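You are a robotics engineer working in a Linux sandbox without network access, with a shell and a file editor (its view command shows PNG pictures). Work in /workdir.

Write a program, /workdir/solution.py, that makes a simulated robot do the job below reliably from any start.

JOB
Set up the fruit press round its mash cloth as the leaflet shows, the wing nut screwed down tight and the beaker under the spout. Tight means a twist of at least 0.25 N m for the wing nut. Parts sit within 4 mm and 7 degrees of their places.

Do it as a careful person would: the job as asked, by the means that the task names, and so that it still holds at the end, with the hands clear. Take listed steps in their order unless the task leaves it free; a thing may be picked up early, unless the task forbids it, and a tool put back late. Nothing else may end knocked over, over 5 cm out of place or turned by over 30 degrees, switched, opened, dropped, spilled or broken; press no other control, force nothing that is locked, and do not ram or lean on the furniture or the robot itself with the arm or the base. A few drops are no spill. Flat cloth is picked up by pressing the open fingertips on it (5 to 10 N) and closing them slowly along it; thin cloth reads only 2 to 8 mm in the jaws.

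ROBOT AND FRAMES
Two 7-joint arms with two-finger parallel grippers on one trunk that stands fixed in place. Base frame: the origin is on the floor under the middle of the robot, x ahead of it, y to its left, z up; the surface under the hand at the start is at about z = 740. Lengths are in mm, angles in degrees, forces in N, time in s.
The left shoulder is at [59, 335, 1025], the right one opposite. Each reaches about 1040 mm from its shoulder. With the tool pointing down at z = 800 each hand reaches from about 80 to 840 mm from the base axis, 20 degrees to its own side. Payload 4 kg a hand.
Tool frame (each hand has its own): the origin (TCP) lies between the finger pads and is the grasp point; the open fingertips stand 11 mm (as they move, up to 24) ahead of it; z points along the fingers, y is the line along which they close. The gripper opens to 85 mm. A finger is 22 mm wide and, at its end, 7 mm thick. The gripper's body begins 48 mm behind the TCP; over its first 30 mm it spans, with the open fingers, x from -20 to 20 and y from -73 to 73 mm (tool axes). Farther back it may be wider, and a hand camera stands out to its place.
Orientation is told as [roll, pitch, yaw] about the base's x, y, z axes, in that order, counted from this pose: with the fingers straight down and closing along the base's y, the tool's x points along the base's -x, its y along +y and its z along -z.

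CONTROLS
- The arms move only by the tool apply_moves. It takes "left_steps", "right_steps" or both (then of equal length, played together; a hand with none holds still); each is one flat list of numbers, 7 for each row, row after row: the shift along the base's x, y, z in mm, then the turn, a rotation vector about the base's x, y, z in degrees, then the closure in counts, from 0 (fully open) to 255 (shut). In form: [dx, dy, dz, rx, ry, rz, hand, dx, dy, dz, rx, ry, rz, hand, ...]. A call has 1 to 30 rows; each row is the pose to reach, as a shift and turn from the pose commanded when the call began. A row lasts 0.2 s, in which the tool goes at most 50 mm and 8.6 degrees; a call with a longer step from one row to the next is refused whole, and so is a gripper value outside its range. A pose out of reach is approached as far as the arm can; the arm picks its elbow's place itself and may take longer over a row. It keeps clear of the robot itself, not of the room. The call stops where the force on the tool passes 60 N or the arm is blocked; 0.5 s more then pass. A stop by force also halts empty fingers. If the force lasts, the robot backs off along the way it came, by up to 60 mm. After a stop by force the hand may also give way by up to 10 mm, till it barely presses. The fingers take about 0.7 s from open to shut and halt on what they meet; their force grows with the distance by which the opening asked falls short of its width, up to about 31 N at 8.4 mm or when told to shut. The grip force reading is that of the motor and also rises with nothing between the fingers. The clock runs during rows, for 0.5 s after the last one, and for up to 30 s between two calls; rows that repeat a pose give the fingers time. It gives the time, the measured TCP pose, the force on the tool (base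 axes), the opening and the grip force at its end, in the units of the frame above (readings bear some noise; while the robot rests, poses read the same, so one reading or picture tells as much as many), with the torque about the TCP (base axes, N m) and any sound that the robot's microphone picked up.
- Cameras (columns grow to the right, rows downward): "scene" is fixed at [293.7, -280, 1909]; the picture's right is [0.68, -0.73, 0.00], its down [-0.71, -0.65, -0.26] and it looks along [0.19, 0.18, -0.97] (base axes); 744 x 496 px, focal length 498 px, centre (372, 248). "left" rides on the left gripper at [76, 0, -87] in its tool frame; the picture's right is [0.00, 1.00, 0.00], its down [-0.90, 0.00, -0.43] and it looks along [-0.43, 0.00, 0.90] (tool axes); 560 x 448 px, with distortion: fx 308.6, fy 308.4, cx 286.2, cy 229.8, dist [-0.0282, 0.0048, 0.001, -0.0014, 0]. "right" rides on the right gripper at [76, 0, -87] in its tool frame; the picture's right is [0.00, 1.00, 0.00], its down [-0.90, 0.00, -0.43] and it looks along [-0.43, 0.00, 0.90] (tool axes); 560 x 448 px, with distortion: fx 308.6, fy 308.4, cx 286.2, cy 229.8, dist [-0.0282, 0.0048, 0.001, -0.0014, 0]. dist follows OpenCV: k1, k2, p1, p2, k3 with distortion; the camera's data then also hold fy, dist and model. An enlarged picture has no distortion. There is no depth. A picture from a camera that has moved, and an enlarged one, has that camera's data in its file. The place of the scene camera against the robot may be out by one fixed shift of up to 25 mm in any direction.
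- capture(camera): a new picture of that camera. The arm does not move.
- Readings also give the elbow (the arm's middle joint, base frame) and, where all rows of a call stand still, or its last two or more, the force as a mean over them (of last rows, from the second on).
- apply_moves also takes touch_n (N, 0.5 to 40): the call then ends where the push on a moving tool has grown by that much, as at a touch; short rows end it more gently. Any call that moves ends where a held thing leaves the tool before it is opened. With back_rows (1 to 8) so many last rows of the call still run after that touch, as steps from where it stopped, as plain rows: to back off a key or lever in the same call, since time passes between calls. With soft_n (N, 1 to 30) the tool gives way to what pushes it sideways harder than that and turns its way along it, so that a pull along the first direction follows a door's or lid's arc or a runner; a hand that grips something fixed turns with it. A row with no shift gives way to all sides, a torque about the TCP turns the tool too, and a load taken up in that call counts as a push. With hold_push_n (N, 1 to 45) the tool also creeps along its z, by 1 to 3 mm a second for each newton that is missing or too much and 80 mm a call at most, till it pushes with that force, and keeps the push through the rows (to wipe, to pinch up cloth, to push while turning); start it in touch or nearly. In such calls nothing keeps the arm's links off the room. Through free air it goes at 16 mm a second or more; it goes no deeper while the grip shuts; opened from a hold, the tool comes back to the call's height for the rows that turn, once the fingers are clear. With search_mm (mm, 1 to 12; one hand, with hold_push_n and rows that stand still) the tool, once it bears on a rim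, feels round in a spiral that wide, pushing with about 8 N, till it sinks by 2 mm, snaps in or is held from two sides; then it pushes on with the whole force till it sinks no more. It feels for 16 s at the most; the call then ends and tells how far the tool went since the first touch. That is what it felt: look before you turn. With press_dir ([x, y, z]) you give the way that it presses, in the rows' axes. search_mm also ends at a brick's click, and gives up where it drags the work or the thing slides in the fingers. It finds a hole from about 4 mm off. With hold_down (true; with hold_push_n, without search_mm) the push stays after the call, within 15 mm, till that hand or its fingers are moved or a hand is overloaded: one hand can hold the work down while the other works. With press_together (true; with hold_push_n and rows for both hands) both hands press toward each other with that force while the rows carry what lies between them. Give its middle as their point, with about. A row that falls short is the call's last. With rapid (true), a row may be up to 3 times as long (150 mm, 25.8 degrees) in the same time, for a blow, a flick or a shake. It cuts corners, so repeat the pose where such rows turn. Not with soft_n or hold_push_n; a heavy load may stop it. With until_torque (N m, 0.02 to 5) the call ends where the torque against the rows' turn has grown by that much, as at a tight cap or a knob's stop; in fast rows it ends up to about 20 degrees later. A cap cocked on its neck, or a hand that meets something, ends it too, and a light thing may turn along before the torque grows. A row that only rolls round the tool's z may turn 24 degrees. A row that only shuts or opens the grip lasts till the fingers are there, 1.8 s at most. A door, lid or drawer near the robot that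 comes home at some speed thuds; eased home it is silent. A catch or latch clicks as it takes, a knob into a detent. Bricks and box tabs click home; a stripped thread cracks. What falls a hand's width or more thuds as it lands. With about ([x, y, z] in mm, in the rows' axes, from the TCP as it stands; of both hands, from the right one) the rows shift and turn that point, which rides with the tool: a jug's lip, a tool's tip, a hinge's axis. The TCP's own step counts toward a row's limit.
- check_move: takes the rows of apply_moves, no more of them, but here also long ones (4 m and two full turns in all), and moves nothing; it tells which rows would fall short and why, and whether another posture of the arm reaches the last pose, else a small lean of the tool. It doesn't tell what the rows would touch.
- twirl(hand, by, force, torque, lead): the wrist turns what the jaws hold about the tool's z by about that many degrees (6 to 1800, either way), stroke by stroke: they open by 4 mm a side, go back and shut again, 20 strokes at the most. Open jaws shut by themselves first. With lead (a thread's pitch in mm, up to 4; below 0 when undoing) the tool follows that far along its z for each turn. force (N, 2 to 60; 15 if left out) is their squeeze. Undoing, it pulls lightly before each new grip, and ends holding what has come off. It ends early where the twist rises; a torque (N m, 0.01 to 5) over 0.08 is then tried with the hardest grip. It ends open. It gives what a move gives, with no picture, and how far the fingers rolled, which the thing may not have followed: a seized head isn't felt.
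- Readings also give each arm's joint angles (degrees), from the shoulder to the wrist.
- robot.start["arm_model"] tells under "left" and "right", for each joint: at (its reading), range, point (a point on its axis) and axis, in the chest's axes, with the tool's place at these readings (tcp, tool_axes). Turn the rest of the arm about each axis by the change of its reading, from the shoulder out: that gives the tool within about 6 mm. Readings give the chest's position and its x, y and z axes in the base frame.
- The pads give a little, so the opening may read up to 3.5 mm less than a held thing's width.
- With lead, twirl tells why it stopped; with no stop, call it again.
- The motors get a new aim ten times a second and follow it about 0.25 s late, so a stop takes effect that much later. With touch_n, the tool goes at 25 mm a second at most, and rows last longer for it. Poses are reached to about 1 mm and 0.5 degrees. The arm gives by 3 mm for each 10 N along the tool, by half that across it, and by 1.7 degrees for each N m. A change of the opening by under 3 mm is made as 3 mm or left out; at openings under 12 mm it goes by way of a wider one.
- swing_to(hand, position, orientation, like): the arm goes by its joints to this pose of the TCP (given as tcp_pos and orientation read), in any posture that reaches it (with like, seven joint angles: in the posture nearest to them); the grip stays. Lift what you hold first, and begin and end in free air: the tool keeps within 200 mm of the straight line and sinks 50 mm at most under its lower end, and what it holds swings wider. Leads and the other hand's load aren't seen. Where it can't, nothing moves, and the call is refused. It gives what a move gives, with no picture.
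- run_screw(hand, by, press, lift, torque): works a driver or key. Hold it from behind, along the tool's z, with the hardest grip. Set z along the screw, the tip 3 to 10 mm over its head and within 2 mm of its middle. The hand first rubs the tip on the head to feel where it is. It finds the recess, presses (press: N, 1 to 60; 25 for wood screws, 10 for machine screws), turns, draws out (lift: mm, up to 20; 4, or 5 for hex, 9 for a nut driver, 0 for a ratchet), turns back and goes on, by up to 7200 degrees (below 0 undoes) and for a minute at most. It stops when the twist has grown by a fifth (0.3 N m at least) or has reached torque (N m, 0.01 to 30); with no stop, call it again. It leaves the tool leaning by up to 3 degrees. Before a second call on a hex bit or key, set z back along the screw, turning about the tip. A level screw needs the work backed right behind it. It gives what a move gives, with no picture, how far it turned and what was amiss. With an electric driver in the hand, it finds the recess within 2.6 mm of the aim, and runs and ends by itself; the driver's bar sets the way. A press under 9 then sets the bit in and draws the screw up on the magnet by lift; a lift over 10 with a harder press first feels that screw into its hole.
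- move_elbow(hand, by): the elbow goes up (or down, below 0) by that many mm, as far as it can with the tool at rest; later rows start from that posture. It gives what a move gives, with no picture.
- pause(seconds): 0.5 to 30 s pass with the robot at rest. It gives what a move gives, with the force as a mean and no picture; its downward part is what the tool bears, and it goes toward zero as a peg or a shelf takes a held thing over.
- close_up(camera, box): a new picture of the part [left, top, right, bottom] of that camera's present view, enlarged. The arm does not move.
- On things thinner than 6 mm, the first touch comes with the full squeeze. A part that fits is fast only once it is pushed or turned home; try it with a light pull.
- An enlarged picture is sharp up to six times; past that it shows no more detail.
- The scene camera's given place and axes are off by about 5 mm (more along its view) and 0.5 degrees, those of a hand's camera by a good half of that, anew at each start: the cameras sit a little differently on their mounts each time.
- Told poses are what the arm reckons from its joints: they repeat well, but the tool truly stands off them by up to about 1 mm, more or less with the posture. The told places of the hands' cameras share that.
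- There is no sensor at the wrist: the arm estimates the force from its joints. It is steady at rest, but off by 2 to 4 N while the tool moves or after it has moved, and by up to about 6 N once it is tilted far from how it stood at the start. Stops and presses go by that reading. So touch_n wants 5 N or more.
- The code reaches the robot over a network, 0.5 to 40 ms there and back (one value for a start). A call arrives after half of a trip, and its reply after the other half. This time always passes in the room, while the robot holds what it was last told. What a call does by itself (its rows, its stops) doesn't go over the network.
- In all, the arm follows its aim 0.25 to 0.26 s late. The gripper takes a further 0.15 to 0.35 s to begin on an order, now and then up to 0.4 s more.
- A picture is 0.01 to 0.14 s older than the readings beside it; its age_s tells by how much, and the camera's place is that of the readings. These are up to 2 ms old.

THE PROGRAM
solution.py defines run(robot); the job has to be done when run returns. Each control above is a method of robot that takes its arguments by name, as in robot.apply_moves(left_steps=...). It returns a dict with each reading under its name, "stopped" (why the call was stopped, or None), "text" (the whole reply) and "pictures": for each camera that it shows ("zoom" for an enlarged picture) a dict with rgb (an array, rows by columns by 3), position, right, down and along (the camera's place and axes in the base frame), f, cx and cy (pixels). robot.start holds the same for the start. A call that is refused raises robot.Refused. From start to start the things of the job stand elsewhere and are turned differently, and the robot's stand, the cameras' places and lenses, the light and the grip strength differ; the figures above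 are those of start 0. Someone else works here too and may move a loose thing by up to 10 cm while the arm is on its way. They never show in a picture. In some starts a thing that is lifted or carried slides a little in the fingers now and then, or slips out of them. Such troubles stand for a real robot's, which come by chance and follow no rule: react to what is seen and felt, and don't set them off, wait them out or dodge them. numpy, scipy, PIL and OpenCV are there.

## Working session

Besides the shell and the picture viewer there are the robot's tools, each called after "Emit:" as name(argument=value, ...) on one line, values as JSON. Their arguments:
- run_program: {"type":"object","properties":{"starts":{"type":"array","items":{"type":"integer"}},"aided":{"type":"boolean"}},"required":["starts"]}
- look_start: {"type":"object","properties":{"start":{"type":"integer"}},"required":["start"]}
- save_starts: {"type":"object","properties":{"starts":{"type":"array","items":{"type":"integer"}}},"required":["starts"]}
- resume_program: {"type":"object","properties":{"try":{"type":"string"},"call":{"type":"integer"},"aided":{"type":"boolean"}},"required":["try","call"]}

Start 0 reads:
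clock: 0.0
left_tcp_pos: [428.3, 167.2, 1132.5]
left_orientation: [0.0, 0.0, 0.0]
left_force: [0.0, 0.0, 0.0]
left_wrist_torque: [0.0, 0.0, 0.0]
left_finger_gap: 85.2
left_grasp_force: 0.1
left_joint angles: [-6.6, 16.4, -42.6, 75.7, 11.0, 92.1, 145.6]
left_elbow: [173.1, 350.0, 1429.9]
right_tcp_pos: [408.7, -210.2, 1105.0]
right_orientation: [0.0, 0.0, 0.0]
right_force: [0.0, 0.0, 0.0]
right_wrist_torque: [0.0, 0.0, 0.0]
right_finger_gap: 85.2
right_grasp_force: 0.0
right_joint angles: [-22.0, 12.7, -51.4, 86.2, 9.9, 85.8, 150.6]
right_elbow: [138.0, -370.1, 1436.0]
chest position: [0.0, 0.0, 1024.7]
chest axes: [[1.0, 0.0, 0.0], [0.0, 1.0, 0.0], [0.0, 0.0, 1.0]]
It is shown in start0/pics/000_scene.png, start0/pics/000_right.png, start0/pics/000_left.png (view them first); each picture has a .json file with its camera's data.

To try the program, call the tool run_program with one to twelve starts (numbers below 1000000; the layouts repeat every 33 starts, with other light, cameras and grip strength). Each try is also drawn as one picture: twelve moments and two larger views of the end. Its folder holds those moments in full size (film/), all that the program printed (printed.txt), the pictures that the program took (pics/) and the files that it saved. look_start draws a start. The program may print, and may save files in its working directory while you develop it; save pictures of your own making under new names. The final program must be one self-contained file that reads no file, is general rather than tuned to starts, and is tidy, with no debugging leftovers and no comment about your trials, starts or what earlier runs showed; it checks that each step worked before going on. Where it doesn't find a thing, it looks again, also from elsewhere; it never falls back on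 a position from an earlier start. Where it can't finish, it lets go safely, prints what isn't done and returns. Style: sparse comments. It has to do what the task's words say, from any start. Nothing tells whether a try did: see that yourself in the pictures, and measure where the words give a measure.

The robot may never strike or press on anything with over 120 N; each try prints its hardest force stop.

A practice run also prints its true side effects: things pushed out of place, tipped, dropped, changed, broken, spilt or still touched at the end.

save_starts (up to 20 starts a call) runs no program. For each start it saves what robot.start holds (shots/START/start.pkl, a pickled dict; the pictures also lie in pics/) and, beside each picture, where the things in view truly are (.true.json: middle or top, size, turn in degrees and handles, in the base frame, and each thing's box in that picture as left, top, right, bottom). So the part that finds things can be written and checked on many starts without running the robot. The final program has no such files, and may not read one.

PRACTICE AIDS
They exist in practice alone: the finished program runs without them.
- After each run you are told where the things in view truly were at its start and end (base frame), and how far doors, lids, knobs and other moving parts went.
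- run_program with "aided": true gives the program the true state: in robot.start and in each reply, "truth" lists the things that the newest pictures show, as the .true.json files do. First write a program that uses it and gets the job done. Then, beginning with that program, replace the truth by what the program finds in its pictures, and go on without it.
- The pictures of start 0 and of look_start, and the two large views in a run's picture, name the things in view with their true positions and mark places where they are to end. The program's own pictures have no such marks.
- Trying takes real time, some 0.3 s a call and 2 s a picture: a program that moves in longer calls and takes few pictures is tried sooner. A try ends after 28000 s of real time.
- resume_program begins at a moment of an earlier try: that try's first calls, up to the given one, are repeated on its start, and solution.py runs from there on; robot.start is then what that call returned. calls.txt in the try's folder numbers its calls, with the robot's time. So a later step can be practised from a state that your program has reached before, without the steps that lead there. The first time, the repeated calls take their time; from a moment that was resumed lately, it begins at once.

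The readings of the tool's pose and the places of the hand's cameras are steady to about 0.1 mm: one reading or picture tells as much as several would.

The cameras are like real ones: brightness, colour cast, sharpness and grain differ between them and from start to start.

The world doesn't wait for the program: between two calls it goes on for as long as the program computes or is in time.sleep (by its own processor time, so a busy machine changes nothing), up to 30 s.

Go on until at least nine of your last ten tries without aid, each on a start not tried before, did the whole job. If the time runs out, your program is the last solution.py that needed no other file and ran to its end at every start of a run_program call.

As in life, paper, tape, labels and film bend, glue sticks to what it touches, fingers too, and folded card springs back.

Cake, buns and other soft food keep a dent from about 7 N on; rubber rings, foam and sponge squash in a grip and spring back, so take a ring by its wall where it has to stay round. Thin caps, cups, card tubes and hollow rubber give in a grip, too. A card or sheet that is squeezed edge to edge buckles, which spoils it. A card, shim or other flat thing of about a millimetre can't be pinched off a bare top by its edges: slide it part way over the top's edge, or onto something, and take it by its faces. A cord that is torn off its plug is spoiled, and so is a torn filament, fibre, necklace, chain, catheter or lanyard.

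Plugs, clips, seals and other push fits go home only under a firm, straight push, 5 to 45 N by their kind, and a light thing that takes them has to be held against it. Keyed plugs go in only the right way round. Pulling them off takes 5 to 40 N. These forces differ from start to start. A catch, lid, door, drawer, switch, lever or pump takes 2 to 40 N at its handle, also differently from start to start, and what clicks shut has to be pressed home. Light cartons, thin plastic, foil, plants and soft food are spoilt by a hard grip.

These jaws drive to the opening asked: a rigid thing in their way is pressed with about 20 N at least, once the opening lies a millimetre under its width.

```bash
cd /workdir; ls -laR . | head -50; cat start0/pics/*.json; nproc; free -g; python3 -V; pip list 2>/dev/null
```

```text
.:
total 16
drwxr-xr-x  4 agent agent 4096 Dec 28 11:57 .
drwxr-xr-x 22 root  root  4096 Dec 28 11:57 ..
drwxr-xr-x  2 agent agent 4096 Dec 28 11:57 pics
drwxr-xr-x  3 agent agent 4096 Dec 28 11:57 start0

./pics:
total 8
drwxr-xr-x 2 agent agent 4096 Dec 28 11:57 .
drwxr-xr-x 4 agent agent 4096 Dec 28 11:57 ..

./start0:
total 12
drwxr-xr-x 3 agent agent 4096 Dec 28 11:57 .
drwxr-xr-x 4 agent agent 4096 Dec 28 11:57 ..
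drwxr-xr-x 2 agent agent 4096 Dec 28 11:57 pics

./start0/pics:
total 1272
drwxr-xr-x 2 agent agent   4096 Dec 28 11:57 .
drwxr-xr-x 3 agent agent   4096 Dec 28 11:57 ..
-rw-r--r-- 1 agent agent    269 Jan  1  1970 000_left.json
-rw-r--r-- 1 agent agent 377972 Jan  1  1970 000_left.png
-rw-r--r-- 1 agent agent    270 Jan  1  1970 000_right.json
-rw-r--r-- 1 agent agent 327122 Jan  1  1970 000_right.png
-rw-r--r-- 1 agent agent    197 Jan  1  1970 000_scene.json
-rw-r--r-- 1 agent agent 573386 Jan  1  1970 000_scene.png
{"position": [351.5, 167.0, 1218.5], "right": [0.0021, 1.0, 0.0], "down": [0.9027, -0.0019, 0.4302], "along": [0.4302, -0.0008, -0.9027], "f": 308.6, "cx": 286.2, "cy": 229.8, "fy": 308.4, "dist": [-0.0282, 0.0048, 0.001, -0.0014, 0], "model": "radial", "age_s": 0.108}{"position": [331.7, -210.5, 1192.9], "right": [0.0005, 1.0, 0.0003], "down": [0.9026, -0.0006, 0.4306], "along": [0.4306, -0.0, -0.9026], "f": 308.6, "cx": 286.2, "cy": 229.8, "fy": 308.4, "dist": [-0.0282, 0.0048, 0.001, -0.0014, 0], "model": "radial", "age_s": 0.124}{"position": [293.7, -280.0, 1909.0], "right": [0.6782, -0.7349, 0.0], "down": [-0.7092, -0.6546, -0.2617], "along": [0.1923, 0.1775, -0.9651], "f": 498.5, "cx": 372.0, "cy": 248.0, "age_s": 0.106}2
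               total        used        free      shared  buff/cache   available
Mem:               3           0           3           0           0           3
Swap:              0           0           0
Python 3.13.15
```

View /workdir/start0/pics/000_scene.png

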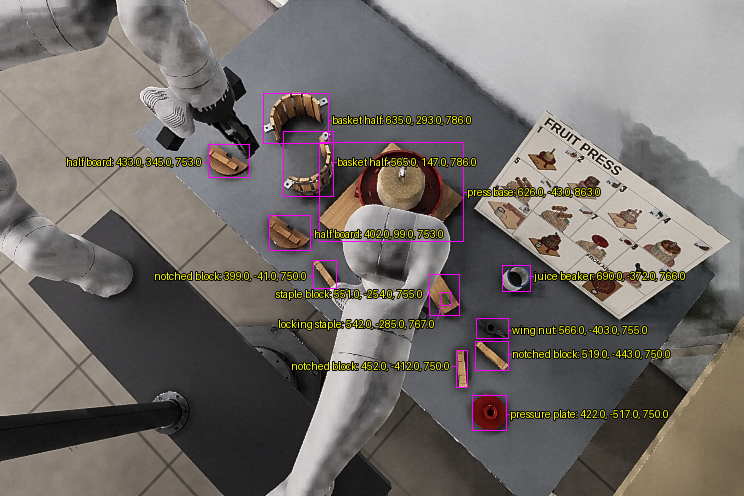

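View /workdir/start0/pics/000_right.png

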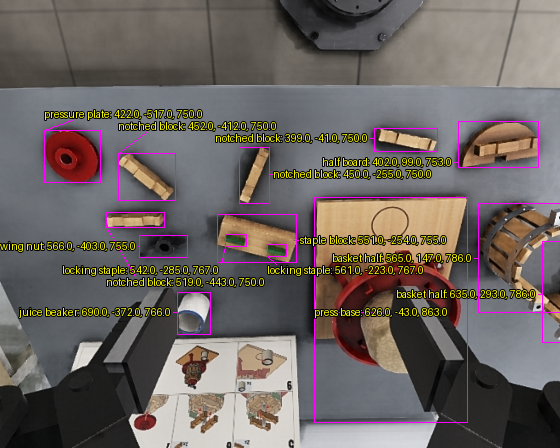

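View /workdir/start0/pics/000_left.png

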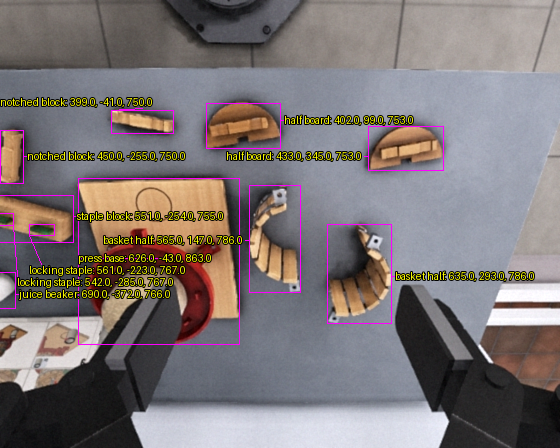

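Emit:
save_starts(starts=[0,1,2,3,4,5,6,7,8,9,10,11,12,13,14,15,16,17,18,19])

```text
shots/0: start.pkl, pics/000_scene.true.json, pics/000_right.true.json, pics/000_left.true.json
shots/1: start.pkl, pics/000_scene.true.json, pics/000_right.true.json, pics/000_left.true.json
shots/2: start.pkl, pics/000_scene.true.json, pics/000_right.true.json, pics/000_left.true.json
shots/3: start.pkl, pics/000_scene.true.json, pics/000_right.true.json, pics/000_left.true.json
shots/4: start.pkl, pics/000_scene.true.json, pics/000_right.true.json, pics/000_left.true.json
shots/5: start.pkl, pics/000_scene.true.json, pics/000_right.true.json, pics/000_left.true.json
shots/6: start.pkl, pics/000_scene.true.json, pics/000_right.true.json, pics/000_left.true.json
shots/7: start.pkl, pics/000_scene.true.json, pics/000_right.true.json, pics/000_left.true.json
shots/8: start.pkl, pics/000_scene.true.json, pics/000_right.true.json, pics/000_left.true.json
shots/9: start.pkl, pics/000_scene.true.json, pics/000_right.true.json, pics/000_left.true.json
shots/10: start.pkl, pics/000_scene.true.json, pics/000_right.true.json, pics/000_left.true.json
shots/11: start.pkl, pics/000_scene.true.json, pics/000_right.true.json, pics/000_left.true.json
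shots/12: start.pkl, pics/000_scene.true.json, pics/000_right.true.json, pics/000_left.true.json
shots/13: start.pkl, pics/000_scene.true.json, pics/000_right.true.json, pics/000_left.true.json
shots/14: start.pkl, pics/000_scene.true.json, pics/000_right.true.json, pics/000_left.true.json
shots/15: start.pkl, pics/000_scene.true.json, pics/000_right.true.json, pics/000_left.true.json
shots/16: start.pkl, pics/000_scene.true.json, pics/000_right.true.json, pics/000_left.true.json
shots/17: start.pkl, pics/000_scene.true.json, pics/000_right.true.json, pics/000_left.true.json
shots/18: start.pkl, pics/000_scene.true.json, pics/000_right.true.json, pics/000_left.true.json
shots/19: start.pkl, pics/000_scene.true.json, pics/000_right.true.json, pics/000_left.true.json
```

```bash
cd /workdir; ls shots shots/0 shots/0/pics; cat shots/0/pics/*scene.true.json; python3 -c "
import pickle
s=pickle.load(open('shots/0/start.pkl','rb'))
for k,v in s.items():
    if k!='pictures': print(k,repr(v)[:3000])
print({k:list(v) for k,v in s['pictures'].items()})
"; python3 -c "import cv2,scipy,numpy,PIL;print(cv2.__version__,scipy.__version__,numpy.__version__,PIL.__version__)"; python3 -c "import matplotlib"; python3 -c "import torch"; python3 -c "import mujoco"; which gcc g++ cc; df -h /workdir
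```

```text
shots:
0
1
10
11
12
13
14
15
16
17
18
19
2
3
4
5
6
7
8
9

shots/0:
pics
start.pkl

shots/0/pics:
000_left.json
000_left.png
000_left.true.json
000_right.json
000_right.png
000_right.true.json
000_scene.json
000_scene.png
000_scene.true.json
{"time_s": 0.0, "things": [{"name": "press base", "centre": [626.0, -43.0, 863.0], "size": [230.0, 275.0, 246.0], "yaw": -88.0, "tilt": 0, "foot_top_z": [740.0, 986.0], "box": [319, 142, 463, 241]}, {"name": "basket half", "centre": [565.0, 147.0, 786.0], "size": [62.0, 168.0, 92.0], "yaw": -82.0, "tilt": 0, "foot_top_z": [740.0, 832.0], "box": [283, 131, 333, 196]}, {"name": "locking staple", "centre": [561.0, -223.0, 767.0], "size": [30.0, 6.0, 38.0], "yaw": -107.0, "tilt": 0, "foot_top_z": [748.0, 786.0]}, {"name": "basket half", "centre": [635.0, 293.0, 786.0], "size": [62.0, 168.0, 92.0], "yaw": 71.0, "tilt": 0, "foot_top_z": [740.0, 832.0], "box": [263, 93, 328, 143]}, {"name": "locking staple", "centre": [542.0, -285.0, 767.0], "size": [30.0, 6.0, 38.0], "yaw": -107.0, "tilt": 0, "foot_top_z": [748.0, 786.0], "box": [441, 292, 451, 305]}, {"name": "half board", "centre": [402.0, 99.0, 753.0], "size": [54.0, 110.0, 26.0], "yaw": -171.0, "tilt": 0, "foot_top_z": [740.0, 766.0], "box": [269, 215, 310, 250]}, {"name": "half board", "centre": [433.0, 345.0, 753.0], "size": [54.0, 110.0, 26.0], "yaw": -169.0, "tilt": 0, "foot_top_z": [740.0, 766.0], "box": [208, 144, 249, 177]}, {"name": "notched block", "centre": [399.0, -41.0, 750.0], "size": [80.0, 14.0, 20.0], "yaw": 79.0, "tilt": 0, "foot_top_z": [740.0, 760.0], "box": [313, 260, 336, 288]}, {"name": "notched block", "centre": [452.0, -412.0, 750.0], "size": [80.0, 14.0, 20.0], "yaw": -135.0, "tilt": 0, "foot_top_z": [740.0, 760.0], "box": [456, 350, 467, 387]}, {"name":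 "notched block", "centre": [450.0, -255.0, 750.0], "size": [80.0, 14.0, 20.0], "yaw": 156.0, "tilt": 0, "foot_top_z": [740.0, 760.0]}, {"name": "notched block", "centre": [519.0, -443.0, 750.0], "size": [80.0, 14.0, 20.0], "yaw": 91.0, "tilt": 0, "foot_top_z": [740.0, 760.0], "box": [475, 341, 508, 370]}, {"name": "pressure plate", "centre": [422.0, -517.0, 750.0], "size": [74.0, 74.0, 20.0], "yaw": -137.0, "tilt": 0, "foot_top_z": [740.0, 760.0], "box": [472, 395, 506, 430]}, {"name": "juice beaker", "centre": [690.0, -372.0, 766.0], "size": [50.0, 50.0, 52.0], "yaw": 23.0, "tilt": 0, "foot_top_z": [740.0, 792.0], "box": [502, 265, 530, 291]}, {"name": "wing nut", "centre": [566.0, -403.0, 755.0], "size": [80.0, 27.0, 30.0], "yaw": -77.0, "tilt": 0, "foot_top_z": [740.0, 770.0], "box": [476, 318, 508, 338]}, {"name": "staple block", "centre": [551.0, -254.0, 755.0], "size": [116.0, 40.0, 30.0], "yaw": -107.0, "tilt": 0, "foot_top_z": [740.0, 770.0], "box": [429, 274, 459, 315]}]}stopped None
text 'clock: 0.0\nleft_tcp_pos: [428.3, 167.2, 1132.5]\nleft_orientation: [0.0, 0.0, 0.0]\nleft_force: [0.0, 0.0, 0.0]\nleft_wrist_torque: [0.0, 0.0, 0.0]\nleft_finger_gap: 85.2\nleft_grasp_force: 0.1\nleft_joint angles: [-6.6, 16.4, -42.6, 75.7, 11.0, 92.1, 145.6]\nleft_elbow: [173.1, 350.0, 1429.9]\nright_tcp_pos: [408.7, -210.2, 1105.0]\nright_orientation: [0.0, 0.0, 0.0]\nright_force: [0.0, 0.0, 0.0]\nright_wrist_torque: [0.0, 0.0, 0.0]\nright_finger_gap: 85.2\nright_grasp_force: 0.0\nright_joint angles: [-22.0, 12.7, -51.4, 86.2, 9.9, 85.8, 150.6]\nright_elbow: [138.0, -370.1, 1436.0]\nchest position: [0.0, 0.0, 1024.7]\nchest axes: [[1.0, 0.0, 0.0], [0.0, 1.0, 0.0], [0.0, 0.0, 1.0]]'
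clock 0.0
left_tcp_pos [428.3, 167.2, 1132.5]
left_orientation [0.0, 0.0, 0.0]
left_force [0.0, 0.0, 0.0]
left_wrist_torque [0.0, 0.0, 0.0]
left_finger_gap 85.2
left_grasp_force 0.1
left_joint angles [-6.6, 16.4, -42.6, 75.7, 11.0, 92.1, 145.6]
left_elbow [173.1, 350.0, 1429.9]
right_tcp_pos [408.7, -210.2, 1105.0]
right_orientation [0.0, 0.0, 0.0]
right_force [0.0, 0.0, 0.0]
right_wrist_torque [0.0, 0.0, 0.0]
right_finger_gap 85.2
right_grasp_force 0.0
right_joint angles [-22.0, 12.7, -51.4, 86.2, 9.9, 85.8, 150.6]
right_elbow [138.0, -370.1, 1436.0]
chest position [0.0, 0.0, 1024.7]
chest axes [[1.0, 0.0, 0.0], [0.0, 1.0, 0.0], [0.0, 0.0, 1.0]]
arm_model {'left': {'at': [-6.59, 16.37, -42.57, 75.73, 11.0, 92.06, 145.63], 'range': [[-175.0, 175.0], [-126.0, 126.0], [-175.0, 175.0], [2.0, 145.0], [-175.0, 175.0], [-117.0, 117.0], [-175.0, 175.0]], 'point': [[60.0, 330.0, -128.4], [59.4, 335.3, 0.0], [117.6, 348.5, 201.9], [172.9, 350.1, 404.9], [341.2, 227.3, 413.5], [428.4, 167.3, 417.3], [428.2, 167.2, 249.8]], 'axis': [[0.0, 0.0, -1.0], [-0.1147, 0.9934, 0.0], [0.28, 0.0323, 0.9595], [0.5604, 0.806, -0.1907], [0.8245, -0.5648, 0.0354], [0.5652, 0.825, 0.0001], [-0.0003, 0.0004, -1.0]], 'slides': [False, False, False, False, False, False, False], 'tcp': [428.2, 167.3, 107.8], 'tool_axes': [[-1.0, 0.0008, 0.0003], [0.0008, 1.0, 0.0004], [-0.0003, 0.0004, -1.0]]}, 'right': {'at': [-22.01, 12.72, -51.39, 86.19, 9.92, 85.83, 150.64], 'range': [[-175.0, 175.0], [-126.0, 126.0], [-175.0, 175.0], [2.0, 145.0], [-175.0, 175.0], [-117.0, 117.0], [-175.0, 175.0]], 'point': [[60.0, -330.0, -128.4], [58.0, -335.0, 0.0], [98.5, -358.2, 205.2], [138.5, -370.1, 411.5], [316.5, -262.5, 397.6], [408.5, -210.5, 389.9], [408.4, -210.2, 222.4]], 'axis': [[0.0, 0.0, 1.0], [0.3747, 0.9271,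 0.0], [-0.2041, 0.0825, -0.9755], [-0.4728, 0.8642, 0.172], [-0.8688, -0.4898, 0.0723], [-0.4911, 0.8711, 0.0002], [-0.0002, -0.0004, 1.0]], 'slides': [False, False, False, False, False, False, False], 'tcp': [408.5, -210.2, 80.4], 'tool_axes': [[-1.0, -0.0009, -0.0002], [-0.0009, 1.0, 0.0004], [0.0002, 0.0004, -1.0]]}}
{'scene': ['position', 'right', 'down', 'along', 'f', 'cx', 'cy', 'age_s', 'rgb'], 'right': ['position', 'right', 'down', 'along', 'f', 'cx', 'cy', 'fy', 'dist', 'model', 'age_s', 'rgb'], 'left': ['position', 'right', 'down', 'along', 'f', 'cx', 'cy', 'fy', 'dist', 'model', 'age_s', 'rgb']}
4.12.0 1.16.1 2.3.5 12.3.0
Filesystem      Size  Used Avail Use% Mounted on
/dev/vda        252G  1.4G   80G   2% /Traceback (most recent call last):
  File "<string>", line 1, in <module>
    import matplotlib
ModuleNotFoundError: No module named 'matplotlib'
Traceback (most recent call last):
  File "<string>", line 1, in <module>
    import torch
ModuleNotFoundError: No module named 'torch'
which: no gcc in (/usr/local/sbin:/usr/local/bin:/usr/sbin:/usr/bin:/sbin:/bin)
which: no g++ in (/usr/local/sbin:/usr/local/bin:/usr/sbin:/usr/bin:/sbin:/bin)
which: no cc in (/usr/local/sbin:/usr/local/bin:/usr/sbin:/usr/bin:/sbin:/bin)
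```

```bash
cd /workdir; cat > solution.py <<'E'
import numpy as np
def run(robot):
    s = robot.start
    def go(hand, p, n=None):
        nonlocal s
        d = np.array(p, float) - np.array(s[hand+'_tcp_pos'])
        n = max(1,int(np.ceil(np.linalg.norm(d)/40)))
        rows=[]
        for i in range(1,n+1): rows += list(d*i/n)+[0,0,0,0]
        s = robot.apply_moves(**{hand+'_steps': [float(x) for x in rows]})
        print(s['text'], list(s['pictures']) if 'pictures' in s else None)
    r = robot.close_up(camera='scene', box=[470,100,740,330])
    print(r['text'])
    go('right', [800,-380,1050])
    r=robot.capture(camera='right')
    go('right', [820,-380,950])
    r=robot.capture(camera='right')
    for box in ([0,0,280,224],[280,0,560,224],[0,112,280,336],[280,112,560,336],[140,60,420,284]):
        r=robot.close_up(camera='right', box=box)
    print(r['text'])
    print({k:(v if k!='rgb' else v.shape) for k,v in r['pictures']['zoom'].items()})
E
python3 - <<'E'
from PIL import Image
ims=[Image.open(f'/workdir/shots/{i}/pics/000_scene.png') for i in range(20)]
for k in range(2):
    W=Image.new('RGB',(744*2,496*3))
    for j in range(6): W.paste(ims[k*6+j],((j%2)*744,(j//2)*496))
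    W.save(f'/tmp/m{k}.png')
E
```

```text
(no output)
```

Emit:
run_program(starts=[0])

```text
start 0: the program ran to its end; ended at 4 s after 10 calls; force stops 0; side effects: none; picture: runs/002_start0/film.png
truly, at the start (base frame, mm): press base middle [626.0, -43.0, 863.0], turned -88.0 degrees; basket half middle [565.0, 147.0, 786.0], turned -82.0 degrees; locking staple middle [561.0, -223.0, 767.0], turned -107.0 degrees; basket half middle [635.0, 293.0, 786.0], turned 71.0 degrees; locking staple middle [542.0, -285.0, 767.0], turned -107.0 degrees; half board middle [402.0, 99.0, 753.0], turned -171.0 degrees; half board middle [433.0, 345.0, 753.0], turned -169.0 degrees; notched block middle [399.0, -41.0, 750.0], turned 79.0 degrees; notched block middle [452.0, -412.0, 750.0], turned -135.0 degrees; notched block middle [450.0, -255.0, 750.0], turned 156.0 degrees; notched block middle [519.0, -443.0, 750.0], turned 91.0 degrees; pressure plate middle [422.0, -517.0, 750.0], turned -137.0 degrees; juice beaker middle [690.0, -372.0, 766.0], turned 23.0 degrees; wing nut middle [566.0, -403.0, 755.0], turned -77.0 degrees; staple block middle [551.0, -254.0, 755.0], turned -107.0 degrees
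truly, at the end (base frame, mm): press base middle [626.0, -43.0, 863.0], turned -88.0 degrees; basket half middle [565.0, 147.0, 786.0], turned -82.0 degrees; locking staple middle [561.0, -223.0, 767.0], turned -107.0 degrees; basket half middle [635.0, 293.0, 786.0], turned 71.0 degrees; locking staple middle [542.0, -285.0, 767.0], turned -107.0 degrees; half board middle [402.0, 99.0, 753.0], turned -171.0 degrees; half board middle [433.0, 345.0, 753.0], turned -169.0 degrees; notched block middle [399.0, -41.0, 750.0], turned 79.0 degrees; notched block middle [450.0, -255.0, 750.0], turned 156.0 degrees; pressure plate middle [422.0, -517.0, 750.0], turned -137.0 degrees; juice beaker middle [690.0, -372.0, 766.0], turned 23.0 degrees; wing nut middle [566.0, -403.0, 755.0], turned -77.0 degrees; leaflet middle [871.0, -396.0, 873.0], turned -88.0 degrees; staple block middle [551.0, -254.0, 755.0], turned -107.0 degrees
2.16 times; it has an f, cx and cy of its own
clock: 3.2
left_tcp_pos: [428.3, 167.2, 1132.4]
left_orientation: [0.0, 0.0, 0.0]
left_force: [-0.6, 0.8, 0.3]
left_wrist_torque: [-0.17, -0.13, 0.01]
left_finger_gap: 85.2
left_grasp_force: 0.0
left_joint angles: [-6.6, 16.4, -42.6, 75.7, 11.0, 92.1, 145.6]
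left_elbow: [173.1, 350.0, 1429.9]
right_tcp_pos: [703.8, -338.3, 1063.2]
right_orientation: [0.0, 0.0, 0.1]
right_force: [-1.7, -0.3, 1.1]
right_wrist_torque: [-0.03, -0.36, -0.07]
right_finger_gap: 85.2
right_grasp_force: 0.1
right_joint angles: [-4.4, 60.1, -57.5, 9.8, 53.3, 114.3, 175.4]
right_elbow: [421.0, -366.2, 1238.8]
right hand out of reach, approached as far as the arm can: row 9 (row 9: joint 7 at its end (1 is at the shoulder); short by 27.0 mm and 0.0 degrees)
right joints allow a turn about the tool's z of: [350.0, 0.0]
chest position: [0.0, 0.0, 1024.7]
chest axes: [[1.0, 0.0, 0.0], [0.0, 1.0, 0.0], [0.0, 0.0, 1.0]] []
clock: 4.2
left_tcp_pos: [428.3, 167.1, 1132.5]
left_orientation: [0.0, 0.0, 0.0]
left_force: [-0.3, 0.8, 0.4]
left_wrist_torque: [-0.17, -0.12, 0.01]
left_finger_gap: 85.2
left_grasp_force: 0.1
left_joint angles: [-6.6, 16.4, -42.6, 75.7, 11.0, 92.1, 145.6]
left_elbow: [173.1, 350.0, 1429.9]
right_tcp_pos: [706.4, -339.4, 1060.3]
right_orientation: [0.0, -0.1, 0.1]
right_force: [-0.5, 0.5, 0.3]
right_wrist_torque: [-0.08, 0.01, 0.03]
right_finger_gap: 85.2
right_grasp_force: 0.1
right_joint angles: [-4.2, 61.3, -67.5, 8.8, 63.4, 114.9, 175.3]
right_elbow: [424.9, -366.1, 1232.1]
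right hand out of reach, approached as far as the arm can: row 1 (row 1: joint 7 at its end (1 is at the shoulder); short by 29.0 mm and 0.0 degrees)
right joints allow a turn about the tool's z of: [350.0, 0.0]
chest position: [0.0, 0.0, 1024.7]
chest axes: [[1.0, 0.0, 0.0], [0.0, 1.0, 0.0], [0.0, 0.0, 1.0]] []
1.96 times; it has an f, cx and cy of its own
{'position': array([ 629.4, -339.8, 1147.8]), 'right': array([-4.e-04,  1.e+00,  7.e-04]), 'down': array([ 0.9021, -0.    ,  0.4315]), 'along': array([ 4.315e-01,  8.000e-04, -9.021e-01]), 'f': 604.8, 'cx': 291.5, 'cy': 338.4, 'age_s': 0.119, 'rgb': (445, 560, 3)}
```

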